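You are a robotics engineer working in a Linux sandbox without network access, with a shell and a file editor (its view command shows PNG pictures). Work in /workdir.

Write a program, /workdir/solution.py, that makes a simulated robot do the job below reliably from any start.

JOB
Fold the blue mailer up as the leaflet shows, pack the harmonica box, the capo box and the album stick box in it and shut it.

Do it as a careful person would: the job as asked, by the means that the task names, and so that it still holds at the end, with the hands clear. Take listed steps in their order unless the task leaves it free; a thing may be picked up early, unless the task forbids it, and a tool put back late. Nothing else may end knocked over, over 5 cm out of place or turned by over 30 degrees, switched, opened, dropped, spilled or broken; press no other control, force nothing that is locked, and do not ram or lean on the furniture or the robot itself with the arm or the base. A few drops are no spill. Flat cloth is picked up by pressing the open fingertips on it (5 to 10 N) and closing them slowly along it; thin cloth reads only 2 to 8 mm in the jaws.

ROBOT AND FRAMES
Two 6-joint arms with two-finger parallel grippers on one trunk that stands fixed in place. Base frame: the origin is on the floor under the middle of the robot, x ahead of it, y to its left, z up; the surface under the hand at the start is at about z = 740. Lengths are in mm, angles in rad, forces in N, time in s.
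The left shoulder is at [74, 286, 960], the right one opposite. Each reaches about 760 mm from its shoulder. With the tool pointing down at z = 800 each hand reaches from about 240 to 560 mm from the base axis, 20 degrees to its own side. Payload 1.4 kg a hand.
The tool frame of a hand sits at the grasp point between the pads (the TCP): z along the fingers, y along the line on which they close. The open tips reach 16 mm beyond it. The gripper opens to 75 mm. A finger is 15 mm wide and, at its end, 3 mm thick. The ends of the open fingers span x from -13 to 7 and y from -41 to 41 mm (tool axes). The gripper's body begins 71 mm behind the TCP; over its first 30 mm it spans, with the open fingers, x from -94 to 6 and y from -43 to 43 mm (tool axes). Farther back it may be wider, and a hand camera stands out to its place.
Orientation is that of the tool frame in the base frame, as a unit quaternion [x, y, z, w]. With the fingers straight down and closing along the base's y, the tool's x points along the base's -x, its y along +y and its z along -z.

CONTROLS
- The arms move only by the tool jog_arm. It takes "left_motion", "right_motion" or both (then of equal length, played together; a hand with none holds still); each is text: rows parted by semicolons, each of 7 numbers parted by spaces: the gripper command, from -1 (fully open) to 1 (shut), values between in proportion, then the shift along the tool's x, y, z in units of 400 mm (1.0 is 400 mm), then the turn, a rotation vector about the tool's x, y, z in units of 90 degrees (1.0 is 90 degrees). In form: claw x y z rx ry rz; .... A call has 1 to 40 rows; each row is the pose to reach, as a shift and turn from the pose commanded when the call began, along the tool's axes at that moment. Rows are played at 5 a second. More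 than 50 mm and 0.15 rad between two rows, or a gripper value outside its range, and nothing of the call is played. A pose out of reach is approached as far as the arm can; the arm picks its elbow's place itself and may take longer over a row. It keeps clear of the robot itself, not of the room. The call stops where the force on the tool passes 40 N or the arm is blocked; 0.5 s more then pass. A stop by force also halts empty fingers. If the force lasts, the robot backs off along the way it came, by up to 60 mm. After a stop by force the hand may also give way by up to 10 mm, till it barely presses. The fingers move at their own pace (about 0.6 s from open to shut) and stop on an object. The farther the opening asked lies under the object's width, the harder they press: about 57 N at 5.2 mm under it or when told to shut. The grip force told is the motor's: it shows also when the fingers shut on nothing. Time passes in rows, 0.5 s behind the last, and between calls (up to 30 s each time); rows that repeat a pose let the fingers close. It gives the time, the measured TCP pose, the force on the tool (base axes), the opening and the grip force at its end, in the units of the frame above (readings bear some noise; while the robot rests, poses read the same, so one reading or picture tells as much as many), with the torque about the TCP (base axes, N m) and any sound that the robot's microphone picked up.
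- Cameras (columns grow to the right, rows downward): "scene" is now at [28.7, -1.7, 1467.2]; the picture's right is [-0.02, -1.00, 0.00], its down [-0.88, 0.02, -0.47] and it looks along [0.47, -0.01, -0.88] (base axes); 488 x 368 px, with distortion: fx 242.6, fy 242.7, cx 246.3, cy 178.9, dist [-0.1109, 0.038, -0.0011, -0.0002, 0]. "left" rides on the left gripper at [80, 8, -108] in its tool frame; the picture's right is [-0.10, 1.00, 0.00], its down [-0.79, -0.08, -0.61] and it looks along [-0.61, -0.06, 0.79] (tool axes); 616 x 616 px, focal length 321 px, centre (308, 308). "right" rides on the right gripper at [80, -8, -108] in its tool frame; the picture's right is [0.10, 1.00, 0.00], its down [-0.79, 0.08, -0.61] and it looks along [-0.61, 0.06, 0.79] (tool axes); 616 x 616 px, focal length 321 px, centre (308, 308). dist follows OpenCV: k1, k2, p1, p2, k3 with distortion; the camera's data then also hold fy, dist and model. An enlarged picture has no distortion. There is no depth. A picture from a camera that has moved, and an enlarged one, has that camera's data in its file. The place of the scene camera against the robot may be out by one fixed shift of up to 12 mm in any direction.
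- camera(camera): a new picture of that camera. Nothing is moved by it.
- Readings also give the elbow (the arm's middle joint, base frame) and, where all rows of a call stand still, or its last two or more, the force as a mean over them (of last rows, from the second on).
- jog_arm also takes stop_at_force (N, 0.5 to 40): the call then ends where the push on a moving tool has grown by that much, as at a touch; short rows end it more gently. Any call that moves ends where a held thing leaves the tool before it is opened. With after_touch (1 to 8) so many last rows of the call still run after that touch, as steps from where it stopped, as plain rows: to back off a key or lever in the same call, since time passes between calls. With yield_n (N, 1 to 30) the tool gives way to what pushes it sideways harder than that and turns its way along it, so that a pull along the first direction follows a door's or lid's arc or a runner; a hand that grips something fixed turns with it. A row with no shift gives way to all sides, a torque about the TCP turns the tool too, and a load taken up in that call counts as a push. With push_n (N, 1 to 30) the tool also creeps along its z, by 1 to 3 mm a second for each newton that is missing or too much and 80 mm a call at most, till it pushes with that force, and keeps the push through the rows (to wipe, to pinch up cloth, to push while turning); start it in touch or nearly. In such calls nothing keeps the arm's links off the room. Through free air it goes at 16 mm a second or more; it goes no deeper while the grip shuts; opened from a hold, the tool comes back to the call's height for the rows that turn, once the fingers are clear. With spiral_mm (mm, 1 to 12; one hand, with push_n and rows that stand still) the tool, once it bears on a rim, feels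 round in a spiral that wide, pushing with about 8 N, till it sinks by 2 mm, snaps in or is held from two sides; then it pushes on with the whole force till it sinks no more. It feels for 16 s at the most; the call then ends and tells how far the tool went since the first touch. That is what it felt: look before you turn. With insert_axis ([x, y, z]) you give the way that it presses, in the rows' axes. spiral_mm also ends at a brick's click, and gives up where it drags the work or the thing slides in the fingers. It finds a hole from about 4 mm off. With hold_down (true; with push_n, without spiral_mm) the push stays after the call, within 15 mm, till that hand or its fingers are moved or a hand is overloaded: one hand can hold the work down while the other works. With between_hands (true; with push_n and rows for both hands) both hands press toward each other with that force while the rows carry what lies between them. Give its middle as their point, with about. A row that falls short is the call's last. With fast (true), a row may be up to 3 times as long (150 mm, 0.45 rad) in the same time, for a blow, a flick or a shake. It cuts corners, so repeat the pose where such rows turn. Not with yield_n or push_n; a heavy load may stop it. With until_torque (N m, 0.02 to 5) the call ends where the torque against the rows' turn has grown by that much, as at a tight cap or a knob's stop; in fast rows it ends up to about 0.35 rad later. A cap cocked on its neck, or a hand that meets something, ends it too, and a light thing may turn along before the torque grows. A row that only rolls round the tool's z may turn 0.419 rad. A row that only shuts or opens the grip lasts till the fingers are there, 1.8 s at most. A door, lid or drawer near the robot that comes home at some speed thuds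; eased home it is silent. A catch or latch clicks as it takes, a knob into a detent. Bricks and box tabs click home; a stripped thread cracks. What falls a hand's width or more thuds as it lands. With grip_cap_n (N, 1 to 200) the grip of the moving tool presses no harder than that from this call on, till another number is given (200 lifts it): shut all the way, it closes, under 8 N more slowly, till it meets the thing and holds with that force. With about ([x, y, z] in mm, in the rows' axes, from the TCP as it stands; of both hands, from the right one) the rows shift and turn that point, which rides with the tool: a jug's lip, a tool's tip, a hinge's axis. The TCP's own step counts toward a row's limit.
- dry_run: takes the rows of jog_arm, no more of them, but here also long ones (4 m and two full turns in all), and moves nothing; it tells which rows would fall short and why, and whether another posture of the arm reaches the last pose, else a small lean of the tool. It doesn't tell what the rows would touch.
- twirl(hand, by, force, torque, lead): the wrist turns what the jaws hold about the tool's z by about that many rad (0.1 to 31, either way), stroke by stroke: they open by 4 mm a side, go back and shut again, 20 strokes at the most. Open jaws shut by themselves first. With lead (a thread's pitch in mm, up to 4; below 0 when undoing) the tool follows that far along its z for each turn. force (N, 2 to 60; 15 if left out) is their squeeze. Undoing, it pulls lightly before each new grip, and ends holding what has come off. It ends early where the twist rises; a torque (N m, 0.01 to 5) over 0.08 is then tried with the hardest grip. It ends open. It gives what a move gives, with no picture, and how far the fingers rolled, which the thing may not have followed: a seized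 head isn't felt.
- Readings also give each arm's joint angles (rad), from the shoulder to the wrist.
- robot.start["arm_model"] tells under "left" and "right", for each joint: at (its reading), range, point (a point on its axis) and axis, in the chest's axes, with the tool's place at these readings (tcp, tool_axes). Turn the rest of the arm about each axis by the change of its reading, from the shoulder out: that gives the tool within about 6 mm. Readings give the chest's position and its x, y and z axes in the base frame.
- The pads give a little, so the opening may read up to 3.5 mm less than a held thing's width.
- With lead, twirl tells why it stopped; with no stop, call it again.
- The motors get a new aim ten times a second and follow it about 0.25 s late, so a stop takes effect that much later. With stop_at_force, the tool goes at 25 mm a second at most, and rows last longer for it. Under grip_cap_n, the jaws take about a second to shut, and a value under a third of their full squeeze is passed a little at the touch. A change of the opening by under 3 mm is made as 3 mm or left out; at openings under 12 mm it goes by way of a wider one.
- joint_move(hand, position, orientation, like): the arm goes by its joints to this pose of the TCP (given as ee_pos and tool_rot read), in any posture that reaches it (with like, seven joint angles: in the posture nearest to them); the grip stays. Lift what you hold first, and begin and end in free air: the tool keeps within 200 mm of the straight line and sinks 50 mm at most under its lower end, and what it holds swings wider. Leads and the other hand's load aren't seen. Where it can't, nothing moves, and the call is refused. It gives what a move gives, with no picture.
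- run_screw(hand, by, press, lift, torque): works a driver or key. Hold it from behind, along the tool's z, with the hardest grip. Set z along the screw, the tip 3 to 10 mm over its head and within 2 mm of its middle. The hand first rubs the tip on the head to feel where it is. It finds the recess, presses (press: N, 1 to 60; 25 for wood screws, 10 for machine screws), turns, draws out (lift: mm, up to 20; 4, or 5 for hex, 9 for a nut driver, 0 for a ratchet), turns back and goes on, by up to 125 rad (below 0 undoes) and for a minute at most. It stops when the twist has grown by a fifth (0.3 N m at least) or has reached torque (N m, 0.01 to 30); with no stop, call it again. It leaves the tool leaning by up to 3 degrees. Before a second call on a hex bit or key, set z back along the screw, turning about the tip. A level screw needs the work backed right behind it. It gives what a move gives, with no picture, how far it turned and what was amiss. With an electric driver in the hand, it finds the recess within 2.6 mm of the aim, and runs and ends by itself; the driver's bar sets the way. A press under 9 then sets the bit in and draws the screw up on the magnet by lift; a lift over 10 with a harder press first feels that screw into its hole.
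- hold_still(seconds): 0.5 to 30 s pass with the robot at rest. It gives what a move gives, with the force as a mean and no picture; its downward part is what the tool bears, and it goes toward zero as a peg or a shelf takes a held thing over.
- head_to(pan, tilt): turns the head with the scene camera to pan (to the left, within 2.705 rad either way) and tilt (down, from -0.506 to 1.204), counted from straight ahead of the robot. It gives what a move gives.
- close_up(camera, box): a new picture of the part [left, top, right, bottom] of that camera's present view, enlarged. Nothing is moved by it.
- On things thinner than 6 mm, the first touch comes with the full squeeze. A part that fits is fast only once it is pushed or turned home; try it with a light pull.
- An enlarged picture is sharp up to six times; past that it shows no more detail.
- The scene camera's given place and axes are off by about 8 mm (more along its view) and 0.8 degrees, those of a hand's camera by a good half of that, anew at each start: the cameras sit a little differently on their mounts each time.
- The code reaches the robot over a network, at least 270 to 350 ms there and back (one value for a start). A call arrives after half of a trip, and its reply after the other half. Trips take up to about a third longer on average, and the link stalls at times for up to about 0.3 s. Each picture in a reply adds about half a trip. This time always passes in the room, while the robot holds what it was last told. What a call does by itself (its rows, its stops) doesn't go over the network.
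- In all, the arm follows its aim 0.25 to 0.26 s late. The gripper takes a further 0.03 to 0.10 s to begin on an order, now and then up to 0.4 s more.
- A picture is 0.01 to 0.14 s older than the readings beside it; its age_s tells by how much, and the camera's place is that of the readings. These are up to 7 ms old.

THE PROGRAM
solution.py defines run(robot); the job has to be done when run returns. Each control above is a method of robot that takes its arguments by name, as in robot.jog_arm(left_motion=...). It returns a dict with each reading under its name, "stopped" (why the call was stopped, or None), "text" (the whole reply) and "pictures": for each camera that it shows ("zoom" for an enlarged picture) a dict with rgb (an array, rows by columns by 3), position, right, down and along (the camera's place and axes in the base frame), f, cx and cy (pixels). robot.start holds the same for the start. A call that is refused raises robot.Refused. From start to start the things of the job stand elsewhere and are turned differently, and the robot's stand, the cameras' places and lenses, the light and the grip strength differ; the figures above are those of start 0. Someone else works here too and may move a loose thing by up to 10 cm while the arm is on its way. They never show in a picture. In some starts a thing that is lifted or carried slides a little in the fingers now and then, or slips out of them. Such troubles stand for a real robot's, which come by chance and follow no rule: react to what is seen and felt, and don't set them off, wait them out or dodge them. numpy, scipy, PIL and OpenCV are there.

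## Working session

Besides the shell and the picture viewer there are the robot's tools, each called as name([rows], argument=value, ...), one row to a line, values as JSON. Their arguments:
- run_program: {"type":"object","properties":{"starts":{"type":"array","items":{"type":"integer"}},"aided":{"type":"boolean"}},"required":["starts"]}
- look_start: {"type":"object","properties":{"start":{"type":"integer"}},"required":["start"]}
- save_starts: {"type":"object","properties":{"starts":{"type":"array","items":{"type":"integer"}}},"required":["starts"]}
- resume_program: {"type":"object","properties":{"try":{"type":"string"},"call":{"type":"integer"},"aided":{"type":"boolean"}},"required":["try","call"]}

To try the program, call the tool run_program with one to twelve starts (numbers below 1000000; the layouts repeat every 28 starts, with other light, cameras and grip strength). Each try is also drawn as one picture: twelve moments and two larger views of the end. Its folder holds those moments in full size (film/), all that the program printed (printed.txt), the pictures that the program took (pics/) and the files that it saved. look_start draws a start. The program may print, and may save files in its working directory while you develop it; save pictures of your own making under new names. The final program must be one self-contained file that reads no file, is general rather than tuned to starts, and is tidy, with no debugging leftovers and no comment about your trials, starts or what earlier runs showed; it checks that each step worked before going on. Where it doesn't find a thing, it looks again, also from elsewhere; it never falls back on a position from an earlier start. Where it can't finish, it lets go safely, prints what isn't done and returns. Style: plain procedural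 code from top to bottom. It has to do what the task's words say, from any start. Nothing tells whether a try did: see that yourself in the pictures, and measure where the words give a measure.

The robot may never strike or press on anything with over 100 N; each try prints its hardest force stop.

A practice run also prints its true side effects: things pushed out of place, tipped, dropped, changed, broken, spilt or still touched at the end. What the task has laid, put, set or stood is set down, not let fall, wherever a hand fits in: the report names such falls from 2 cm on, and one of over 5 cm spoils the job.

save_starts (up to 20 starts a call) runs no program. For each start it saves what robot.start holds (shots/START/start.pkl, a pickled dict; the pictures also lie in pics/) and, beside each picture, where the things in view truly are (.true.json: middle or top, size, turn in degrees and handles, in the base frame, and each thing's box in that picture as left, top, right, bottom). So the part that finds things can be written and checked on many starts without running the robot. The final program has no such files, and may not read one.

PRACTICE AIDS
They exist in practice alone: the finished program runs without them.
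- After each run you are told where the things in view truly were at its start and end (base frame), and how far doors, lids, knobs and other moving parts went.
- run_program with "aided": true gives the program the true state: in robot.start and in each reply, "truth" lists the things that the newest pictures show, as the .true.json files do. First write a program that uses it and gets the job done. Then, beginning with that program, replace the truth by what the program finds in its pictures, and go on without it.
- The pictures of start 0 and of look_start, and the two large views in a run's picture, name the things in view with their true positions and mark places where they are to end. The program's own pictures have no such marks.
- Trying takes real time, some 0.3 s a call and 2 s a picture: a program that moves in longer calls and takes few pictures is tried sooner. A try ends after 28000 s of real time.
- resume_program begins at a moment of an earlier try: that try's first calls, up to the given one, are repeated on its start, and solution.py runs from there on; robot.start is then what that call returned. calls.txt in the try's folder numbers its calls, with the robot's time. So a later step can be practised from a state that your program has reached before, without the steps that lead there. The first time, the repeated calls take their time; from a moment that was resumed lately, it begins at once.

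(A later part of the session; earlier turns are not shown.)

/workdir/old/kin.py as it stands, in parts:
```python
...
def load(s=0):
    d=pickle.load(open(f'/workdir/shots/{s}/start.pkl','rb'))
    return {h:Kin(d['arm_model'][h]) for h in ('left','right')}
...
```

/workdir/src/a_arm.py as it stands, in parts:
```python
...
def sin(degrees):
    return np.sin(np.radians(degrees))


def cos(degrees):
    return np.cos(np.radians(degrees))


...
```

View /workdir/runs/066_start5/pics/940_right.png

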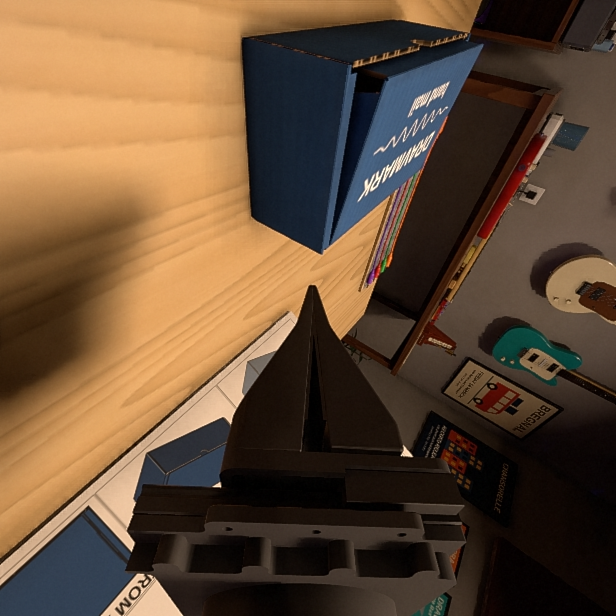

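```bash
cd /workdir && cat src/e_pack.py; for s in 3 4 5 6 7 9 10 11 12 13 14; do echo -n "$s: "; grep "placed" runs/066_start$s/out.txt | tail -1 | cut -c1-200; done; for s in 1 2 8; do echo -n "$s: "; grep "placed" runs/065_start$s/out.txt | tail -1 | cut -c1-200; done
```

```text
# ---------------------------------------------------------------- packing

SIZES = {"harmonica": (108, 34, 17), "capo": (85, 45, 16), "album stick": (70, 40, 16)}
# Where each box comes down (u, v), and the tilt that keeps the hand off the lid and the front wall there.
BERTHS = {"harmonica": (0, 30, 21), "capo": (-39, -14, -6), "album stick": (46, -13, -4)}
CUBE = np.array([(x, y, z) for x in (-0.5, 0.5) for y in (-0.5, 0.5) for z in (-0.5, 0.5)])
COMPASS = np.array([(cos(angle), sin(angle)) for angle in range(0, 360, 10)]).T
BOARD = 7  # about how high over the table the boxes lie
GENTLE = 25  # N with which a box is gripped
OVER_WING = 180  # height at which a held box passes over the lid's wing


def coloured(view, name):
    """Where a picture has the colour of a box: red, yellow or green."""
    logs = np.log(cv2.GaussianBlur(view["rgb"].astype(np.float32), (0, 0), 0.8) + 4)
    red, yellow = logs[..., 0] - logs[..., 1], logs[..., 1] - logs[..., 2]
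    hue = yellow - 1.6 * red
    hue -= np.median(np.r_[hue[(red > 0.1) & (np.abs(hue) < 0.5)], 0])
    return {"harmonica": (red > 0.7) & (hue < -0.8), "capo": (hue > 0.42) & (red > 0.05) & (yellow > 0.7),
            "album stick": (red < -0.12) & (yellow > 0.2)}[name]


def patches(mask, scale):
    """The outlines of the patches of a mask that are large enough for a box, at `scale` pixels a mm."""
    mask = grown(mask, -1)
    mask = grown(grown(mask, 2 + int(3 * scale)), -1 - int(3 * scale))
    outlines = cv2.findContours(mask.astype(np.uint8), cv2.RETR_EXTERNAL, cv2.CHAIN_APPROX_NONE)[0]
    return [outline[:, 0] + 0.5 for outline in outlines if cv2.contourArea(outline) > 500 * scale ** 2]


def fit_box(view, outline, size, posed, guess, spread):
    """The values for which `posed` gives the middle and axes of a box with this outline, and the misfit in pixels."""
    reaches = (outline @ COMPASS).max(0) + 0.5

    def gaps(values):
        middle, box = posed(values)
        gap = (project(view, middle + CUBE * size @ box.T) @ COMPASS).max(0) - reaches
        return np.r_[gap - np.clip(gap.mean(), -2, 2), (values - guess) / spread]

    fit = least_squares(gaps, guess, loss="soft_l1", x_scale=spread, max_nfev=25)
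    return fit.x, np.abs(fit.fun[:len(reaches)]).mean()


def lying_box(view, name, near):
    """The place, heading and size of a box that lies in this picture, flat or on its side; None if it is not there."""
    length, width, height = SIZES[name]
    scale = view["f"] / ((near - view["at"]) @ view["axes"][:, 2])
    found = [(2.5, None)]
    for outline in patches(coloured(view, name), scale):
        rays = np.column_stack([(outline - [view["cx"], view["cy"]]) / view["f"], np.ones(len(outline))]) @ view["axes"].T
        spots = view["at"] + rays * (TABLE + 16 - view["at"][2]) / np.minimum(rays[:, 2:], -0.05)
        (x, y), sides, angle = cv2.minAreaRect(spots[:, :2].astype(np.float32))
        if 0.7 * length < max(sides) < 1.6 * length:
            for size, doubt in (((length, width, height), 0), ((length, height, width), 0.7)):
                def posed(values):
                    return np.r_[values[:2], TABLE + BOARD + size[2] / 2], turn(UP, values[2])

                values, misfit = fit_box(view, outline, size, posed, np.array([x, y, angle + 90 * (sides[0] < sides[1])]), np.full(3, 50.0))
                found.append((misfit / scale + doubt, {"middle": posed(values)[0], "heading": values[2], "size": size}))
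    return min(found, key=lambda entry: entry[0])[1]


def search_table(name):
    """Look for a box all over the table that the right hand reaches."""
    for x, y, half in ((380, -270, 250), (380, 60, 250), (300, -400, 150), (500, -400, 150), (300, -150, 150), (500, -150, 150)):
        middle = np.array([x, y, TABLE])
        box = lying_box(scene_view(middle + 2 * half * CUBE * [0.8, 1, 0]), name, middle)
        if box is not None:
            return box
    return None


def on_box(box, way, height=0.0):
    """The open jaws round a lying box, with their tips this high above what it lies on."""
    turned, tilt, pitch = way
    tool = turn(UP, box["heading"] + turned) @ np.diag([1.0, -1, -1]) @ turn([1, 0, 0], tilt) @ turn([0, 1, 0], -pitch)
    grip = box["size"][1] + 16.0 - abs(tilt) / 3
    tips = box["middle"] + UP * (height - box["size"][2] / 2 + 6 * abs(sin(pitch)) + grip / 2 * abs(sin(tilt)))
    return tips - tool @ TIP, tool, grip, np.zeros(3)


def way_to_take(box):
    """From which end and with what tilt and pitch the right hand gets at a box best."""
    ways = np.array([(turned, tilt, pitch) for turned in (0, 180) for tilt in (0, -6, 6, -12, 12) for pitch in range(-20, 31, 5)])
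    spares = [room_of_arm("right", *map(np.array, zip(*(on_box(box, way, height)[:2] for way in ways))), 60, -2) for height in (0, 70)]
    return ways[(3 * np.minimum(np.min(spares, axis=0), 8) - np.abs(ways - [0, 0, 15]) @ [0, 1.5, 0.5]).argmax()]


def sight_box(name, box):
    """Bring the right hand over a box; gives the box as the hand's camera sees it and the way to take it."""
    for height in (110, 70, 70, 70):
        way, expected = way_to_take(box), box["middle"]
        go_to(right=on_box(box, way, height))
        settle("right", within=4)
        seen = lying_box(hand_view("right"), name, expected)
        if seen is None:
            return None
        seen["heading"] += 180 * round((box["heading"] - seen["heading"]) / 180)
        if height < 100 and np.linalg.norm(seen["middle"] - expected) < 15 and abs(seen["heading"] - box["heading"]) < 15:
            return seen, way
        box = seen
    return None


def holds(box):
    return -5 < opening("right") - box["size"][1] < 3


def pick_box(box, way):
    """Take a box by its long sides and lift it; notes its place in the jaws and tells whether it is held."""
    move(right=on_box(box, way, box["size"][2] + 8))
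    settle("right", within=1.5)
    move(right=[on_box(box, way), (None, None, None, -4 * UP)], step=8, rest=3)
    move(right=(*raised(on_box(box, way), -np.clip(lack("right")[2], -9, 9))[:3], -UP))
    move(right=(None, None, 0.0), rest=8, grip_cap_n=GENTLE)
    STATE["set down at"] = aim("right")
    if not holds(box):
        move(right=(None, None, box["size"][1] + 16.0), rest=4)
    move(right=[raised((*STATE["set down at"], None), height) for height in (20, OVER_WING)], step=25)
    p, tool, _, _ = on_box(box, way)
    x, _, z = (box["middle"] - p) @ tool
    box["held"] = np.array([x, z, way[2]])
    return holds(box)


def see_in_jaws(name, box):
    """Measure how far a box has slid or swung in the jaws."""
    view, (p, tool) = hand_view("right"), pose("right")

    def posed(values):
        return p + tool @ [values[0], 0, values[1]], tool @ turn([0, 1, 0], values[2])

    middle, held = posed(box["held"])
    mask = coloured(view, name) & hull_mask(view, middle + CUBE * np.add(box["size"], [30, 2, 20]) @ held.T)
    fits = [fit_box(view, outline, box["size"], posed, box["held"], np.array([4.0, 2, 4])) for outline in patches(mask, 2.3)]
    box["held"] = min([(box["held"], 6), *fits], key=lambda fit: fit[1])[0]


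def in_berth(name, box, height=0.0, grip=0.0):
    """The right hand with the middle of a held box this high over where it would rest, on the line along which it goes in."""
    u, v, tilt = BERTHS[name]
    x, z, pitch = box["held"]
    tool = at((0, 0, 0), (0, tilt, np.clip(pitch, 13, 22)))[1]
    rests = CARD + (box["size"][1] * abs(sin(tilt)) + box["size"][2] * cos(tilt)) / 2
    middle = place([np.interp(height, [110, OVER_WING], [u, 175]), v - np.clip(height - 10, 0, 70) * max(sin(tilt), 0), rests + height])
    return middle - tool @ [x, 0, z], tool, grip, np.zeros(3)


def spare_for_packing(poses, name, box):
    """What taking a box from where it lies and putting it into its berth leave to spare."""
    way = [in_berth(name, dict(box, held=(0, 10, 15)), height) for height in (0, 40, 110, OVER_WING)]
    spares = [reach_to_spare(poses, right=way)]
    for p, tool, grip, _ in way[:2]:
        moved, turns = carried(poses, p)
        _, centres, radii = hand_balls("right", moved[:, 0], turns @ tool, grip)
        spares.append(off_lid(poses, centres[:, -3:], radii[-3:] - 4))
    taking = way_to_take(box)
    for p, tool, grip, _ in (on_box(box, taking, height) for height in (0, 45, 90, 135)):
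        spares.append(off_lid(poses, *hand_balls("right", p[None], tool[None], grip)[1:]) - 8)
    return np.min(spares, axis=0)


def place_box(name, box):
    """Carry a held box over its berth, set it down there and let go."""
    go_to(right=in_berth(name, box, OVER_WING))
    before = STATE["mailer"]
    look()
    if far_from(before, 25):
        go_to(right=in_berth(name, box, OVER_WING))
    insist("right", in_berth(name, box, 110), step=25)
    see_in_jaws(name, box)
    # A box that hangs askew meets the floor with one end, and swings level in the eased grip.
    askew = box["size"][0] / 2 * abs(sin(box["held"][2] - np.clip(box["held"][2], 13, 22)))
    for height in (85 + askew, 25 + askew, 8 + askew):
        insist("right", in_berth(name, box, height), step=12)
        settle("right", within=1.5 + height / 20, tries=2)
    if holds(box):
        insist("right", [in_berth(name, box, 8 + askew), in_berth(name, box), (None, None, None, -3 * UP)], step=4, rest=4, grip_cap_n=9)
    wide = box["size"][1] + 7.0
    move(right=(None, None, wide, np.zeros(3)), rest=4, grip_cap_n=200)
    move(right=[in_berth(name, box, height, wide) for height in (10, 25, 80, 110)], step=12, rest=0)
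    move(right=in_berth(name, box, OVER_WING, wide), rest=0)


def unpacked():
    """The boxes that the scene camera does not see in the mailer."""
    mouth = place([(-95, -58, 75), (95, -58, 75), (95, 58, 75), (-95, 58, 75)])
    view = scene_view(mouth)
    inside = hull_mask(view, mouth)
    return [name for name in SIZES if (grown(coloured(view, name), -1) & inside).sum() < 0.015 * inside.sum()]
3: [893] placed harm [ 2 34 11] y1 t0 | capo [-37 -14  11] y1 t0 | albu [ 51 -15  11] y1 t0
4: [699] placed harm [-1 34 11] y0 t0 | capo [-28 -16  11] y-1 t0 | albu [ 46 -13  19] y-1 t14
5: [726] placed harm [-5 35 11] y3 t0 | capo [-36 -17  11] y1 t0 | albu [ 51 -13  11] y1 t0
6: [718] placed harm [ 3 36 11] y2 t0 | capo [-33 -14  11] y0 t0 | albu [ 49 -13  11] y0 t0
7: [698] placed harm [ 3 34 11] y0 t0 | capo [-35 -16  11] y-1 t0 | albu [ 50 -18  11] y-1 t0
9: [658] placed harm [ 2 37 11] y-1 t0 | capo [-34 -12  11] y-0 t0 | albu [ 52 -11  11] y1 t0
10: [675] placed harm [ 2 35 11] y0 t0 | capo [-37 -14  11] y0 t0 | albu [ 46 -12  11] y-1 t0
11: [666] placed harm [ 0 35 11] y0 t0 | capo [-34 -15  11] y0 t0 | albu [ 46 -14  11] y0 t0
12: [647] placed harm [-9 35 11] y4 t0 | capo [-37 -17  11] y-0 t0 | albu [ 46 -13  11] y-0 t0
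13: [685] placed harm [-1 34 11] y-0 t0 | capo [-35 -17  11] y-1 t0 | albu [ 50 -19  11] y-1 t0
14: [715] placed harm [-9 34 11] y3 t0 | capo [-39 -15  11] y-0 t0 | albu [ 41 -15  11] y-0 t0
1: [651] placed harm [ 3 33 11] y-0 t0 | capo [-38 -15  11] y-1 t0 | albu [ 45 -14  11] y-1 t0
2: [670] placed harm [ 3 33 11] y-0 t0 | capo [-35 -16  11] y-0 t0 | albu [ 51 -17  11] y-0 t0
8: [657] placed harm [ 3 35 11] y1 t0 | capo [-34 -15  11] y-0 t0 | albu [ 49 -15  11] y1 t0
```

```bash
cd /workdir && python3 tl.py 066_start5 847 872 l 066_start5 wings; python3 tl.py 066_start10 795 820 l 066_start10 wings;  python3 tl.py 066_start6 840 867 l 066_start6 wings
```

```text
848 off [ 1 -2  1] | l (-1 75 253.6) (-2 25 249.7) op50 lack(1 -0 3) F(-0 -2 -1) 
849 off [ 1 -2  1] | l (-0 75 223.3) (-1 25 219.3) op50 lack(0 -0 4) F(-1 3 1) flap=59
850 off [ 1 -2  1] | l (0 75 227.9) (-1 25 223.3) op50 lack(0 -1 -1) F(-0 2 0) 
851 off [ 1 -2  1] | l (0 67 214.5) (-1 17 210.4) op50 lack(0 1 -2) F(-0 2 2) flap=65
852 off [ 1 -2  1] | l (0 60 197.2) (-1 10 193.6) op50 lack(-0 4 0) F(0 2 2) lid=4 flap=85
853 off [ 1 -2  1] | l (0 48 184.2) (-1 -2 179.9) op50 lack(-0 0 -1) F(-1 1 3) lid=9 flap=95
854 off [ 1 -2  1] | l (-0 38 170.4) (-1 -9 165.5) op47 lack(-0 -5 -3) F(-1 1 4) lid=15 flap=106
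855 off [ 1 -2  1] | l (-1 29 155.1) (-1 -18 150.2) op47 lack(0 -5 -3) F(-1 1 4) lid=21 flap=114
856 off [ 1 -2  1] | l (-1 29 144.6) (-2 -18 136.2) op48 lack(1 -9 -5) F(0 1 5) lid=23 flap=125
857 off [ 1 -2  1] | l (-1 23 137.8) (-1 -23 126.2) op48 lack(0 -8 -7) F(-0 0 4) lid=29 flap=126
858 off [ 1 -2  1] | l (-2 17 129.1) (-2 -28 114.4) op48 lack(1 -7 -5) F(-0 1 6) lid=36
859 off [ 1 -2  0] | l (-1 10 121.2) (-1 -35 103.2) op49 lack(0 -4 -4) F(-1 -0 6) lid=46
860 off [ 1 -2  0] | l (-2 7 112.5) (-2 -43 91.9) op54 lack(1 -0 -1) F(-0 -1 6) lid=54 flap=120
861 off [ 1 -2  0] | l (-1 3 107.2) (-1 -46 84.8) op54 lack(0 -0 -2) F(-1 -1 6) lid=61 flap=117
862 off [ 2 -5  1] | l (-1 9 106.8) (-3 -63 98.5) op73 lack(-0 -8 1) F(0 0 2) lid=58 flap=107
863 off [ 1 -7  1] | l (-0 8 102.3) (-1 -65 100.2) op73 lack(-1 -8 -1) F(-0 -1 4) lid=63
864 off [ 1 -7  1] | l (-1 4 92.6) (-2 -69 90.8) op73 lack(-0 -6 1) F(-0 1 4) lid=74 flap=102
865 off [ 1 -7  1] | l (-1 2 86.5) (-2 -71 85.3) op73 lack(-0 -6 1) F(1 2 5) lid=80 flap=98
866 off [ 1 -7  1] | l (-1 2 85.3) (-2 -71 83.5) op72 lack(-1 -7 -4) F(-1 1 12) 
867 off [ 1 -7  1] | l (-1 2 85.3) (-3 -71 83.5) op72 lack(-0 -7 -7) F(-1 0 13) 
868 off [ 1 -7  1] | l (0 2 85.0) (-1 -70 83.0) op72 lack(-1 -7 -9) F(-2 -0 17) 
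869 off [ 1 -7  1] | l (1 1 84.4) (-1 -71 82.5) op72 lack(-2 -6 -8) F(-1 -1 16) 
870 off [ 1 -8  1] | l (-0 -1 95.5) (-2 -73 95.4) op72 lack(-1 -1 -2) F(0 0 -1) 
871 off [ 1 -8  1] | l (1 6 188.6) (-1 -66 185.9) op72 lack(-2 -8 -4) F(0 -0 -1) 
872 off [ 1 -8  1] 
796 off [ 2 -2  0] | l (-3 78 255.5) (-3 28 251.6) op50 lack(1 -1 2) F(1 -3 -1) 
797 off [ 2 -2  0] | l (-2 78 225.5) (-2 28 221.6) op50 lack(0 -1 2) F(-0 3 1) 
798 off [ 2 -2  0] | l (-1 77 227.6) (-1 28 223.2) op50 lack(-0 -1 0) F(-0 2 1) 
799 off [ 2 -2  0] | l (-2 68 215.0) (-2 18 210.8) op50 lack(1 2 -1) F(0 2 1) lid=2 flap=64
800 off [ 2 -2  0] | l (-2 58 196.5) (-2 9 192.8) op50 lack(0 4 1) F(-1 1 2) lid=5 flap=84
801 off [ 2 -2  0] | l (-2 48 184.9) (-2 -1 180.0) op50 lack(0 -1 -1) F(-1 2 3) lid=9 flap=95
802 off [ 2 -2  0] | l (-2 37 170.9) (-2 -10 165.6) op46 lack(0 -5 -3) F(-1 2 4) lid=15 flap=106
803 off [ 2 -2  0] | l (-2 33 157.9) (-2 -14 151.5) op47 lack(0 -10 -6) F(-1 2 4) lid=17 flap=118
804 off [ 2 -2  0] | l (-1 30 144.3) (-2 -18 134.9) op48 lack(-0 -11 -5) F(-0 1 3) lid=22 flap=126
805 off [ 2 -2  0] | l (-1 23 136.3) (-1 -24 124.1) op48 lack(-0 -8 -5) F(-0 2 6) lid=29 flap=127
806 off [ 2 -2  0] | l (-1 13 126.2) (-2 -33 111.5) op48 lack(-0 -4 -2) F(-0 1 5) lid=40 flap=125
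807 off [ 2 -2  0] | l (-1 3 115.4) (-2 -42 98.5) op48 lack(-0 2 1) F(-1 1 4) lid=53 flap=121
808 off [ 2 -1  0] | l (-2 -1 108.3) (-2 -51 88.3) op54 lack(0 5 2) F(0 -0 4) lid=60 flap=114
809 off [ 2 -1  0] | l (-2 -3 102.9) (-2 -53 81.3) op54 lack(-0 5 2) F(-1 -0 5) lid=66 flap=111
810 off [ 1 -5  0] | l (-1 4 106.0) (-2 -68 98.9) op72 lack(0 -4 1) F(1 -0 2) lid=61 flap=106
811 off [ 1 -6  0] | l (-1 4 101.6) (-1 -68 100.1) op72 lack(-0 -6 -0) F(1 -1 3) lid=64
812 off [ 1 -9  0] | l (-1 0 89.3) (-2 -72 88.9) op72 lack(1 -1 4) F(0 1 3) lid=78 flap=100
813 off [ 1 -9  0] | l (-1 0 85.5) (-2 -72 84.5) op72 lack(1 -2 2) F(0 1 3) lid=82 flap=97
814 off [ 1 -9  0] | l (-1 -1 79.8) (-1 -73 79.2) op72 lack(0 -2 1) F(-1 1 4) lid=88 flap=92
815 off [ 1 -9  0] | l (-1 -1 78.4) (-1 -74 77.6) op72 lack(0 -2 -0) F(-1 1 4) 
816 off [ 1 -9  0] | l (-0 -1 76.1) (-1 -74 75.2) op72 lack(-0 -2 -1) F(-1 1 5) lid=91 flap=88
817 off [ 1 -9  0] | l (-0 -1 76.2) (-1 -73 75.2) op72 lack(-0 -2 -1) F(-1 0 6) 
818 off [ 1 -9  0] | l (-1 0 96.2) (-1 -72 95.8) op72 lack(0 -1 -3) F(0 -0 -1) 
819 off [ 1 -9  0] | l (0 9 191.1) (0 -63 187.9) op72 lack(-1 -10 -7) F(0 0 -0) 
820 off [ 1 -9  0] 
841 off [ 1 -2  0] | l (-2 82 248.2) (-2 32 244.8) op50 lack(1 -1 8) F(-1 -3 -1) 
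842 off [ 1 -2  0] | l (-1 79 216.3) (-1 28 213.0) op50 lack(-0 3 10) F(-0 2 1) flap=64
843 off [ 1 -2  0] | l (-1 81 222.2) (-1 30 218.3) op50 lack(0 1 5) F(-0 0 -1) flap=60
844 off [ 1 -2  0] | l (-1 81 224.1) (-1 31 219.9) op50 lack(-0 0 3) F(-0 1 -1) 
845 off [ 1 -2  0] | l (-3 81 227.5) (-3 31 223.2) op50 lack(2 0 -0) F(-0 -0 -1) 
846 off [ 1 -2  0] | l (-2 72 216.6) (-2 22 212.4) op50 lack(1 2 -3) F(0 2 2) lid=1 flap=67
847 off [ 1 -2  0] | l (-2 61 197.0) (-2 11 193.4) op50 lack(1 3 0) F(-1 2 3) lid=4 flap=86
848 off [ 1 -2  0] | l (-2 49 185.1) (-2 -1 180.5) op50 lack(1 -1 -1) F(-1 2 3) lid=9 flap=95
849 off [ 1 -2  0] | l (-2 39 170.6) (-2 -8 165.6) op47 lack(1 -5 -3) F(-0 1 3) back=91 lid=14 flap=106
850 off [ 1 -2  0] | l (-1 32 155.9) (-2 -15 150.6) op48 lack(0 -8 -4) F(-1 2 4) lid=18 flap=116
851 off [ 1 -2  0] | l (-1 30 147.4) (-1 -16 139.1) op48 lack(-1 -11 -8) F(-1 0 4) lid=21 flap=124
852 off [ 1 -2  0] | l (0 25 139.1) (-0 -21 127.5) op48 lack(-1 -10 -8) F(0 1 5) lid=28 flap=127
853 off [ 1 -2  0] | l (-0 17 131.0) (-1 -28 116.6) op48 lack(-1 -7 -7) F(-2 1 6) lid=36
854 off [ 1 -2  0] | l (-1 11 121.8) (-1 -36 104.0) op50 lack(-0 -4 -5) F(-0 -1 5) lid=45 flap=125
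855 off [ 1 -2  0] | l (-0 10 117.7) (-1 -40 96.7) op54 lack(-1 -4 -6) F(-1 -0 5) lid=49 flap=122
856 off [ 1 -2  0] | l (-0 9 113.9) (-0 -40 90.8) op54 lack(-1 -6 -8) F(-1 1 6) lid=53
857 off [ 1 -4  0] | l (0 11 107.7) (-0 -61 98.8) op72 lack(-2 -12 0) F(-0 -0 3) lid=55 flap=99
858 off [ 1 -4  0] | l (1 7 100.4) (-0 -65 98.2) op72 lack(-2 -10 1) F(1 -0 4) lid=64 flap=85
859 off [ 1 -5  0] | l (1 5 93.1) (-0 -68 91.6) op72 lack(-2 -9 1) F(-0 2 3) lid=72 flap=73
860 off [  0 -11   0] | l (1 2 85.1) (1 -71 85.0) op72 lack(-2 -2 2) F(-0 2 4) lid=82
861 off [  0 -11   0] | l (1 2 83.2) (0 -70 83.0) op72 lack(-1 -3 -3) F(-1 1 6) lid=84 flap=67
862 off [  0 -11   0] | l (1 1 81.1) (1 -71 80.9) op72 lack(-1 -3 -3) F(-1 -0 8) flap=63
863 off [  0 -11   0] | l (1 2 81.2) (0 -70 80.8) op72 lack(-1 -4 -6) F(-1 -0 9) lid=85
864 off [  0 -11   0] | l (1 2 80.7) (0 -70 80.4) op72 lack(-1 -3 -5) F(-0 -0 9) 
865 off [  0 -11   0] | l (1 3 95.5) (1 -69 95.0) op72 lack(-2 -2 -2) F(-0 -0 -0) lid=72
866 off [  0 -11   0] | l (2 10 189.9) (1 -61 186.7) op72 lack(-2 -9 -5) F(0 -0 0) lid=54
867 off [  0 -11   0] 
```

```bash
cd /workdir && cat > tmp/bx.py <<'E'
import sys,glob,pickle,numpy as np
for pat in sys.argv[1:]:
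  for d in sorted(glob.glob(f'/workdir/runs/{pat}*'),key=lambda d:int(d.split('start')[-1])):
    try: L,V=pickle.load(open(d+'/log.pkl','rb'))
    except Exception: continue
    first={};last={};lid=None
    for n,name,A,tr,m,*more in L:
        T={t['name']:t for t in tr or []}
        if 'blue mailer lid' in T: lid=T['blue mailer lid']['now']
        if 'blue mailer' not in T: continue
        M=T['blue mailer']; c,s=np.cos(np.radians(M['yaw'])),np.sin(np.radians(M['yaw']))
        for b in ('harmonica','capo','album stick'):
            t=T.get(b+' box')
            if t:
                x=np.array(t['centre'][:2])-M['centre'][:2]; u,v=c*x[0]+s*x[1],-s*x[0]+c*x[1]
                if abs(u)<95 and abs(v)<200 and t['centre'][2]<762 and A['right'][3]>50:
                    first.setdefault(b,(u,v)); last[b]=(u,v,(t['yaw']-M['yaw']+90)%180-90,t['tilt'])
    if last: print(d.split('/')[-1],' | '.join('%s %.1f %.1f y%.0f t%d'%(b[:4],*last[b]) for b in last),'lid',lid)
E
python3 tmp/bx.py 065_ 066_; grep -v STOP runs/066_start25/out.txt | cut -c1-190 | head -70
```

```text
065_start1 harm 2.8 34.8 y0 t0 | capo -37.5 -14.0 y0 t0 lid 91.3
065_start2 harm 3.4 35.3 y0 t0 | capo -34.1 -14.1 y0 t0 lid 91.3
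065_start8 harm 4.1 36.1 y1 t0 | capo -33.5 -13.4 y0 t0 lid 91.3
066_start3 harm 4.7 34.9 y1 t0 | capo -34.8 -13.2 y1 t0 lid 81.2
066_start4 harm -0.5 35.8 y1 t0 | capo -25.4 -14.1 y0 t0 lid 91.3
066_start5 harm -5.2 37.3 y3 t0 | capo -35.8 -15.6 y1 t0 lid 80.8
066_start6 harm 3.0 37.1 y1 t0 | capo -32.8 -12.6 y0 t0 lid 43.6
066_start7 harm 3.0 36.8 y1 t0 | capo -35.6 -12.3 y0 t0 lid 91.3
066_start9 harm 1.3 37.7 y-1 t0 | capo -35.2 -11.1 y0 t0 lid 91.2
066_start10 harm 1.7 36.0 y0 t0 | capo -36.2 -13.6 y0 t0 lid 91.3
066_start11 harm 0.4 35.8 y0 t0 | capo -34.1 -14.4 y0 t0 lid 91.3
066_start12 harm -9.7 37.4 y4 t0 | capo -37.1 -15.1 y0 t0 lid 44.0
066_start13 harm -2.0 37.6 y1 t0 | capo -35.0 -14.9 y0 t0 lid 91.3
066_start14 harm -8.0 36.0 y3 t0 | capo -38.4 -14.6 y0 t0 lid 91.3
[9]   >> stopped in row 18 (right hand): the arm was blocked; the commanded pose is now the measured one
[10]   >> stopped in row 17 (right hand): the arm was blocked; the commanded pose is now the measured one
[13]   >> stopped in row 17 (right hand): the arm was blocked; the commanded pose is now the measured one
[14]   >> stopped in row 19 (right hand): the arm was blocked; the commanded pose is now the measured one
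[44] MARK cal
[45] look q=0.1 (300,292,17) err [-0.3 -0.2 -0. ] lid=-0+0
[45] == loosen left wing 1.0 t=125
[60]   end loosen  0.3  llw=16
[61] look q=0.1 (300,292,17) err [-0.4  0.4  0.2] lid=0+0 lw=16+1
[61] == loosen right inner 1.0 t=166
[76]   end loosen  0.3  llw=16
[77] look q=0.1 (300,292,17) err [-0.4 -0.1  0.1] lid=0+0 lw=16+1 ri=16-5
[77] == slide_flat [320. 290. -60.] t=210
[80]   >> stopped in row 4 (right hand): the arm was blocked; the commanded pose is now the measured one
[89]   >> stopped in row 7 (right hand): the arm was blocked; the commanded pose is now the measured one
[89]   end slide_flat    llw=16 riw=17 | off [-4  3 -2] tilt 0
[91] look q=0.1 (320,295,29) err [-0.2  0.   0.6] lid=0+0 lw=16+1 ri=17-4
[91] == loosen front 1.0 t=248
[107]   end loosen  0.3  fw=14 llw=16
[108] look q=0.1 (319,295,29) err [-1.1 -0.6  0.5] front=14-2 lid=-0+0 lw=16+1 ri=17-2
[108] == slide_flat [ 290.  350. -105.] t=291
[111]   >> stopped in row 4 (right hand): the arm was blocked; the commanded pose is now the measured one
[122]   >> right hand out of reach, approached as far as the arm can: row 2 (row 2: the arm would meet the robot's body; short by 16.0 mm and 0.035 rad)
[125]   >> stopped in row 5 (right hand): the arm was blocked; the commanded pose is now the measured one
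[125]   end slide_flat    fw=15 llw=16 riw=18 | off [30 22 19] tilt 0
[127] look q=12.2 (285,339,-11) err [-18.8  23.7 -15.2] front=15+28 lid=0+9 lw=16-9 ri=18+28
[128] look q=0.0 (304,315,5) err [-0.3 -0.1  0.5] front=15-4 lid=0-0 lw=16+1 ri=18-6
[128] == slide_flat [ 300.  320. -105.] t=335
[131]   >> stopped in row 4 (right hand): the arm was blocked; the commanded pose is now the measured one
[135]   >> stopped in row 3 (right hand): the arm was blocked; the commanded pose is now the measured one
[141]   >> stopped in row 7 (right hand): the arm was blocked; the commanded pose is now the measured one
[141]   end slide_flat    llw=16 riw=18 | off [-1  3  1] tilt 0
[143] look q=0.1 (303,319,-13) err [-0.1 -0.9  0.8] front=15+1 lid=0+0 lw=16+1 ri=18-6
[143] == loosen left inner 1.0 t=374
[156]   end loosen  0.3  fw=15 liw=16 llw=16
[157] look q=0.1 (303,319,-13) err [-0.3 -1.4  0.9] front=15+2 lid=0+0 li=16+1 lw=16+1 ri=18-6
[157] == slide_flat [310. 320. -60.] t=411
[159]   >> right hand out of reach, approached as far as the arm can: row 3 (row 3: the arm would meet the robot's body; short by 29.0 mm and 0.0 rad)
[162]   >> right hand out of reach, approached as far as the arm can: row 1 (row 1: the arm would meet the robot's body; short by 16.0 mm and 0.0 rad)
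[165]   >> right hand out of reach, approached as far as the arm can: row 1 (row 1: the arm would meet the robot's body; short by 31.0 mm and 0.035 rad)
[168]   >> right hand out of reach, approached as far as the arm can: row 1 (row 1: the arm would meet the robot's body; short by 31.0 mm and 0.035 rad)
[171]   >> right hand out of reach, approached as far as the arm can: row 1 (row 1: the arm would meet the robot's body; short by 15.0 mm and 0.035 rad)
[174]   >> stopped in row 5 (right hand): the arm was blocked; the commanded pose is now the measured one
[174]   end slide_flat    liw=16 llw=16 riw=18 | off [ -4  -6 -44] tilt 0
[176] look q=22.3 (320,317,33) err [17.1 -2.8 46.7] front=15-26 lid=0-13 li=16-27 lw=16-18 ri=18+25
[177] look q=0.2 (299,314,-11) err [-3.5 -6.2  3.2] front=15+15 lid=0+0 li=16+27 lw=16+18 ri=18+4
[177] == slide_flat [310. 320. -60.] t=446
[179]   >> right hand out of reach, approached as far as the arm can: row 3 (row 3: the arm would meet the robot's body; short by 25.0 mm and 0.0 rad)
[182]   >> right hand out of reach, approached as far as the arm can: row 1 (row 1: the arm would meet the robot's body; short by 16.0 mm and 0.017 rad)
[185]   >> right hand out of reach, approached as far as the arm can: row 1 (row 1: the arm would meet the robot's body; short by 25.0 mm and 0.035 rad)
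[188]   >> right hand out of reach, approached as far as the arm can: row 1 (row 1: the arm would meet the robot's body; short by 27.0 mm and 0.035 rad)
[191]   >> right hand out of reach, approached as far as the arm can: row 1 (row 1: the arm would meet the robot's body; short by 5.0 mm and 0.017 rad)
[194]   >> stopped in row 5 (right hand): the arm was blocked; the commanded pose is now the measured one
[194]   end slide_flat    llw=16 riw=18 | off [ -4  -6 -44] tilt 0
[196] look q=22.1 (323,317,33) err [19.8 -2.6 47.2] front=15-26 lid=0-13 li=16-27 lw=16-19 ri=18+35
[197] look q=0.1 (300,315,-11) err [-3.  -5.4  3. ] front=15+13 lid=0-0 li=16+39 lw=16+35 ri=18+2
[197] == slide_flat [310. 320. -60.] t=483
[199]   >> right hand out of reach, approached as far as the arm can: row 3 (row 3: the arm would meet the robot's body; short by 25.0 mm and 0.0 rad)
[202]   >> right hand out of reach, approached as far as the arm can: row 1 (row 1: the arm would meet the robot's body; short by 14.0 mm and 0.017 rad)
[205]   >> right hand out of reach, approached as far as the arm can: row 1 (row 1: the arm would meet the robot's body; short by 31.0 mm and 0.035 rad)
[208]   >> right hand out of reach, approached as far as the arm can: row 1 (row 1: the arm would meet the robot's body; short by 32.0 mm and 0.035 rad)
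[211]   >> right hand out of reach, approached as far as the arm can: row 1 (row 1: the arm would meet the robot's body; short by 11.0 mm and 0.017 rad)
[214]   >> stopped in row 5 (right hand): the arm was blocked; the commanded pose is now the measured one
[214]   end slide_flat    llw=16 riw=18 | off [ -4  -6 -44] tilt 0
[216] look q=22.2 (322,318,33) err [19.3 -2.4 47. ] front=15-26 lid=0-13 li=16-27 lw=16-19 ri=18+33
[217] look q=0.1 (300,315,-11) err [-3.1 -5.2  3. ] front=15+13 lid=0-0 li=16+41 lw=16+40 ri=18+1
[217] == lift_back_wall 92 t=519
[217] TROUBLE a place is out of the left hand's reach g
[218] look q=0.2 (300,317,-12) err [-2.4 -3.   1.4] front=15+8 lid=0+0 li=16+41 lw=16+28 ri=18-2
[219] look q=0.1 (303,319,-13) err [-0.1 -1.4  0.8] front=15+2 lid=0+0 li=16+1 lw=16+1 ri=18-6
```

```bash
cd /workdir && cat src/c_hands.py src/cc_plan.py
```

```text
# ---------------------------------------------------------------- hand work on the mailer

CREEP = 1.12  # how much farther sliding fingertips go than the card under them


def other(hand):
    return HANDS[hand == "left"]


def at(point, lean, grip=0.0, finger=0, force=(0, 0, 0), mirror=1):
    """A waypoint with a fingertip at a point of the mailer's frame.

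    `lean` is (camera, tilt, pitch): the azimuth of the hand's camera side, the fingers' tilt from
    straight down toward a quarter turn left of it, and their pitch away from it.  `finger` is 0 for
    the middle between the tips, else +1 for the finger that a positive tilt lowers or -1 for the other.
    """
    camera, tilt, pitch = lean
    flip = np.array([mirror, 1, 1])
    x = heading(flip * [cos(camera), sin(camera), 0])
    tool = np.column_stack([x, np.cross(-UP, x), -UP]) @ turn([1, 0, 0], mirror * tilt) @ turn([0, 1, 0], -pitch)
    tip = TIP + [0, mirror * finger * (grip / 2 + 1), 0]
    return place(flip * point) - tool @ tip, tool, grip, heading(flip * force)


def raised(waypoint, height):
    return waypoint[0] + height * UP, waypoint[1], waypoint[2], np.zeros(3)


def angles_for(hand, waypoint):
    q, miss = solve(hand, *waypoint[:2])
    if miss > 8:
        raise Trouble(f"a place is out of the {hand} hand's reach")
    return q, waypoint[2]


def card_cloud():
    """Points all over the mailer's panels, in the room."""
    points = []
    for name in PANELS:
        rim = np.linspace(FACES[name][0], np.roll(FACES[name][0], -1, 0), 14).reshape(-1, 3)
        points.append(folded(name, np.linspace(rim, rim.mean(0), 5).reshape(-1, 3), STATE["folds"]))
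    return place(np.vstack(points))


def detours(hand, ends):
    """Joint angles higher up, drawn in or farther out to the side than one of these, the nearest first."""
    foot, poses = STATE[hand]["point"][0], []
    steps = [(up, back, aside) for up in (0, 60, 120, 180) for back in (0, 60, 120) for aside in (0, 15, 30)]
    for up, back, aside in sorted(steps, key=lambda step: np.dot(step, [1, 1.1, 4]))[1:]:
        for p, tool, _, _ in (true_chain(hand, q) for q in ends):
            swing_out = turn(UP, -SIDE_OF[hand] * aside)
            poses.append((foot + swing_out @ (p - foot - back * unit((p - foot) * [1, 1, 0])) + up * UP, swing_out @ tool))
    p, tool = map(np.array, zip(*poses))
    return rough_angles(hand, p, tool)[0][room_of_arm(hand, p, tool, OPEN, 0) > 0]


def way_round(hand, goal, grip):
    """Joint angles by which the arm has to go to keep off the mailer and the other arm; None if the direct way is free."""
    start, grip = STATE[hand]["goal"], max(grip, opening(hand))
    card, (others, sizes) = cKDTree(card_cloud()), arm_balls(other(hand), STATE[other(hand)]["goal"], opening(other(hand)))

    def gaps(q):
        centres, radii = arm_balls(hand, q, grip)
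        return (card.query(centres)[0] - radii).min(), (cdist(centres, others) - radii[:, None] - sizes).min()

    def spare(*stops):
        legs = [np.linspace(a, b, 3 + int(np.abs(b - a).max() / 0.07)) for a, b in zip(stops, stops[1:])]
        return min((gaps(q) - needed).min() for q in np.vstack(legs))

    needed = np.min([gaps(start), gaps(goal), (22, 10)], axis=0) - 4
    best = spare(start, goal) + 2, None
    for q in detours(hand, (goal, start)) if best[0] < 2 else ():
        best = max(best, (spare(start, q, goal), q), key=lambda entry: entry[0])
        if best[0] > 0:
            break
    return best[1]


def travel_clear(goals, rest):
    for hand, (q, grip) in goals.items():
        stop = way_round(hand, q, grip)
        if stop is not None:
            travel(**{hand: (stop, grip)}, rest=1)
    travel(**goals, rest=rest)


def go_to(**waypoints):
    travel_clear({hand: angles_for(hand, waypoint) for hand, waypoint in waypoints.items()}, 0)


def rise(*hands, height=90):
    """Take the pressure off and go straight up."""
    move(**{hand: [raised((*aim(hand), None), 0), raised((*aim(hand), None), height)] for hand in hands}, rest=0)


def park(*hands):
    away = {hand: (PARKED, 0.0) for hand in hands
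            if hand != STATE.get("holder") and np.abs(STATE[hand]["goal"] - PARKED).max() > 0.05}
    if away:
        travel_clear(away, 2)


def bear_down(newtons, height=90, **waypoints):
    """Come down from above and press the fingertips on these places."""
    go_to(**{hand: raised(w, height) for hand, w in waypoints.items()})
    for above, within in ((20, 4), (8, 1.5)):
        move(**{hand: raised(w, above) for hand, w in waypoints.items()})
        settle(*waypoints, within=within)
    for force in (newtons, 0.7 * newtons):
        if move(**{hand: [raised(w, 0), (*w[:3], -force * UP)] for hand, w in waypoints.items()}):
            return


def tip_height(p, tool, grip):
    """How far the lowest corner of the fingertips is above the table."""
    return min((p + tool @ [x, s * (grip / 2 + 2), TIP[2]])[2] for x in (-5, 7) for s in (-1, 1)) - TABLE


def feel_table(hand, waypoint, height=0.0):
    """Touch the table, or a surface this high above it, under a waypoint and correct the arm's height by it."""
    down = height - tip_height(*waypoint[:3])
    move(**{hand: raised(waypoint, down + 14)}, step=25)
    settle(hand, within=2.5)
    move(**{hand: [raised(waypoint, down), (None, None, None, -6 * UP)]}, step=5, rest=3)
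    STATE[hand]["errors"][8] -= np.clip(tip_height(*pose(hand), opening(hand)) - height + 0.5, -9, 9)
    move(**{hand: raised(waypoint, down + 7)}, rest=0)


def reaching(hand, spot):
    """A waypoint with the shut fingers on a spot of the room, leaning outward as far as the reach needs."""
    away = (spot - STATE[hand]["point"][0]) * [1, 1, 0]
    across = np.cross(UP, unit(away))
    tool = turn(across, -np.interp(np.linalg.norm(away), [400, 540, 600], [0, 28, 44])) @ axes(-UP, across)
    return spot - tool @ TIP, tool, 0.0, np.zeros(3)


def along_slide(goal, what, beyond=CREEP):
    """What a function gives at each stage of a slide of the mailer to a new pose."""
    start = np.array(STATE["mailer"])
    stages = []
    for share in np.linspace(0, beyond, 2 + int(max(np.abs(goal - start) * [1, 1, 3]) / 20)):
        STATE["mailer"] = start + (goal - start) * share
        stages.append(what())
    STATE["mailer"] = start
    return stages


def slide(goal, **holds):
    """Press the hands on the mailer, each as its function gives, and slide it to a new pose."""
    ways = {hand: along_slide(goal, hold) for hand, hold in holds.items()}
    bear_down(10, **{hand: way[0] for hand, way in ways.items()})
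    for hand, way in ways.items():
        steps = np.diff([p + tool @ TIP for p, tool, _, _ in way], axis=0)
        ways[hand] = [(*w[:3], 10 * (0.45 * step / max(np.linalg.norm(step), 3) - UP)) for w, step in zip(way[1:], steps)]
    follow(6, True, **{hand: way + way[-1:] for hand, way in ways.items()})
    STATE["mailer"] = np.array(goal)
    rise(*ways)


def slide_flat(goal, spots):
    """Slide the flat blank by the two of these spots that the hands reach best."""
    track = np.array(along_slide(goal, lambda: place(spots)))
    cost = {}
    for hand in HANDS:
        reach = np.linalg.norm((track - STATE[hand]["point"][0])[..., :2], axis=2)
        cost[hand] = (np.maximum(reach - 470, 0) + 4 * np.maximum(reach - 580, 0) + 4 * np.maximum(290 - reach, 0)
                      + 4 * np.maximum(290 - track[..., 0], 0)).max(0)
    apart = (track[:, :, None, 1] - track[:, None, :, 1]).min(0)
    total = cost["left"][:, None] + cost["right"] + 4 * np.maximum(150 - apart, 0) + 0.3 * np.maximum(300 - apart, 0)
    left, right = np.unravel_index(total.argmin(), total.shape)
    slide(goal, left=lambda: reaching("left", place(spots[left])), right=lambda: reaching("right", place(spots[right])))


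def arc(wall, along, radius, angle):
    """A point that swings with a wall of the floor: `along` its crease, `radius` out and `angle` up."""
    _, crease, out, _ = PANELS[wall]
    out = np.array([*out, 0.0])
    return np.array([*crease, CARD / 2]) + along * np.abs(np.cross(UP, out)) + radius * (out * cos(angle) + UP * sin(angle))


def swung(waypoint, wall, angle):
    """A waypoint carried round a wall's crease as if the hand were fixed to the wall."""
    _, crease, out, _ = PANELS[wall]
    pivot, step = place([*crease, CARD / 2]), turn(heading([out[1], -out[0], 0]), angle)
    return pivot + step @ (waypoint[0] - pivot), step @ waypoint[1], waypoint[2], step @ waypoint[3]


def pinch(hand, newtons):
    """Shut the jaws on a panel that lies between them."""
    move(**{hand: (None, None, 8.0)})
    move(**{hand: (None, None, 0.0)}, rest=5, grip_cap_n=newtons)
    return 0.7 < opening(hand) < 7


def carry(hand, goal):
    """Move the mailer to a new pose by the panel that this hand grips."""
    p, tool = aim(hand)
    p, tool = (p - place([0, 0, 0])) @ turn(UP, STATE["mailer"][2]), turn(UP, -STATE["mailer"][2]) @ tool
    move(**{hand: (None, None, None, np.zeros(3))}, rest=0)
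    move(**{hand: along_slide(goal, lambda: (place(p), heading(tool.T).T), 1.0)[1:]}, step=15)
    settle(hand, within=2)
    STATE["mailer"] = np.array(goal)


# ---------------------------------------------------------------- choosing where the mailer stands

POSES = np.array(np.meshgrid(np.arange(280, 481, 10.0), np.arange(20, 351, 15.0), np.arange(-130, -44, 5.0))).reshape(3, -1).T
BULGES = np.array([(93, 0, -126, 22), *((x, y, -78, 20) for x in (-86, -45, -4) for y in (-38, 0, 38) if y or x != -45)])


def carried(poses, points):
    """Points of the room that go with the mailer to each of these poses, and the turns that take them there."""
    turns = Rotation.from_rotvec(np.radians(poses[:, 2:] - STATE["mailer"][2]) * UP).as_matrix()
    origins = np.column_stack([poses[:, :2], np.full(len(poses), TABLE)])
    return (np.atleast_2d(points) - place([0, 0, 0])) @ turns.transpose(0, 2, 1) + origins[:, None], turns


def distance_to(things, points):
    """How far points of the room are from the "low" or the "tall" things on the table, seen from above."""
    return map_coordinates(STATE[things], np.moveaxis((points[..., :2] - CORNER) / GRAIN, -1, 0), order=1, mode="nearest")


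def hand_balls(hand, p, tool, grip):
    """For arrays of tool poses, the mm of reach to spare and balls that cover the hand; the last three are its wrist's motor."""
    q, reach = rough_angles(hand, p, tool)
    shape = np.vstack([[(1, s * grip / 2, 12, 4) for s in (-1, 1)], BULGES, [(*WRIST, 36)] * 3])
    centres = p[:, None] + shape[:, :3] @ tool.transpose(0, 2, 1)
    azimuth, pitch = SIDE_OF[hand] * q[:, 0], q[:, 1:4].sum(1)
    outward = np.column_stack([-np.cos(pitch) * np.cos(azimuth), -np.cos(pitch) * np.sin(azimuth), np.sin(pitch)])
    centres[:, -2:] += outward[:, None] * [[34], [68]]
    return reach, centres, shape[:, 3]


def room_of_arm(hand, p, tool, grip, push, things=False):
    """For arrays of tool poses, how many mm the arm keeps from its limits and the robot.

    With `things` it also has to keep off other things, and low fingertips have to be over the table.
    """
    reach, balls, radii = hand_balls(hand, p, tool, grip)
    gaps = [np.hypot(np.maximum(balls[..., 0] - PLATE_FRONT + 0.6 * push, 0), np.maximum(balls[..., 2] - PLATE_TOP + 2 * push, 0)) - 22]
    if things:
        tips = balls[:, :2]
        reach = np.minimum(reach, np.maximum(tips[..., 0] - STATE["edge"] - 13, 10 * (tips[..., 2] - TABLE - 14)).min(1))
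        gaps += [np.maximum(distance_to("low", balls) - 5, balls[..., 2] - TABLE - 32),
                 distance_to("tall", balls) - 10 + 0.2 * (balls[..., 2] - TABLE)]
    return np.minimum(reach, (np.min(gaps, axis=0) - radii).min(1))


def off_lid(poses, centres, radii):
    """For each pose of the mailer, how many mm balls in the room keep from its upright lid and wings."""
    origins = np.column_stack([poses[:, :2], np.full(len(poses), TABLE)])
    u, v, z = np.moveaxis((centres - origins[:, None]) @ Rotation.from_rotvec(np.radians(poses[:, 2:]) * UP).as_matrix(), 2, 0)
    gaps = [np.linalg.norm([np.maximum(np.abs(u) - half, 0), v - 59, np.maximum(z - top, 0)], axis=0) for half, top in ((90, 253), (155, 170))]
    return (np.minimum(*gaps) - radii).min(1)


def reach_to_spare(poses, **ways):
    """For each pose of the mailer, how many mm these waypoints keep from the arms' limits, the robot and other things."""
    spares = []
    for hand, way in ways.items():
        for p, tool, grip, force in way:
            moved, turns = carried(poses, p)
            spares.append(room_of_arm(hand, moved[:, 0], turns @ tool, grip, force[2], True))
    return np.min(spares, axis=0)


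def room_to_spare(poses):
    """For each pose, how many mm the mailer keeps from other things and its floor from the table's edge."""
    points = np.vstack([folded(name, np.linspace(FACES[name][0], np.roll(FACES[name][0], -1, 0), 3).reshape(-1, 3), STATE["folds"])
                        for name in PANELS])
    moved = carried(poses, place(points))[0]
    others = np.where(points[:, 2] < 40, distance_to("low", moved), distance_to("tall", moved)).min(1)
    return np.minimum(others, carried(poses, place(FACES["floor"][0]))[0][..., 0].min(1) - STATE["edge"]) - 10


def choose_pose(needs, liked=None):
    """A pose near the liked or present one that has a free way to it and leaves most to spare for all these needs."""
    now = STATE["mailer"]
    poses = np.vstack([now, POSES])
    spares = np.min([need(poses) for need in (room_to_spare, *needs)], axis=0)
    cost = 25 * np.maximum(8 - spares, 0) + np.linalg.norm((poses - (now if liked is None else liked)) * [1, 1, 3], axis=1)
    cost[0] -= (40 + 25 * max(8 - spares[0], 0)) * (spares[0] > 0)
    least = min(room_to_spare(poses[:1])[0] - 1, 0)
    best = next(k for k in np.argsort(cost) if room_to_spare(np.linspace(now, poses[k], 8)).min() > least)
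    return poses[best], spares[best]
```

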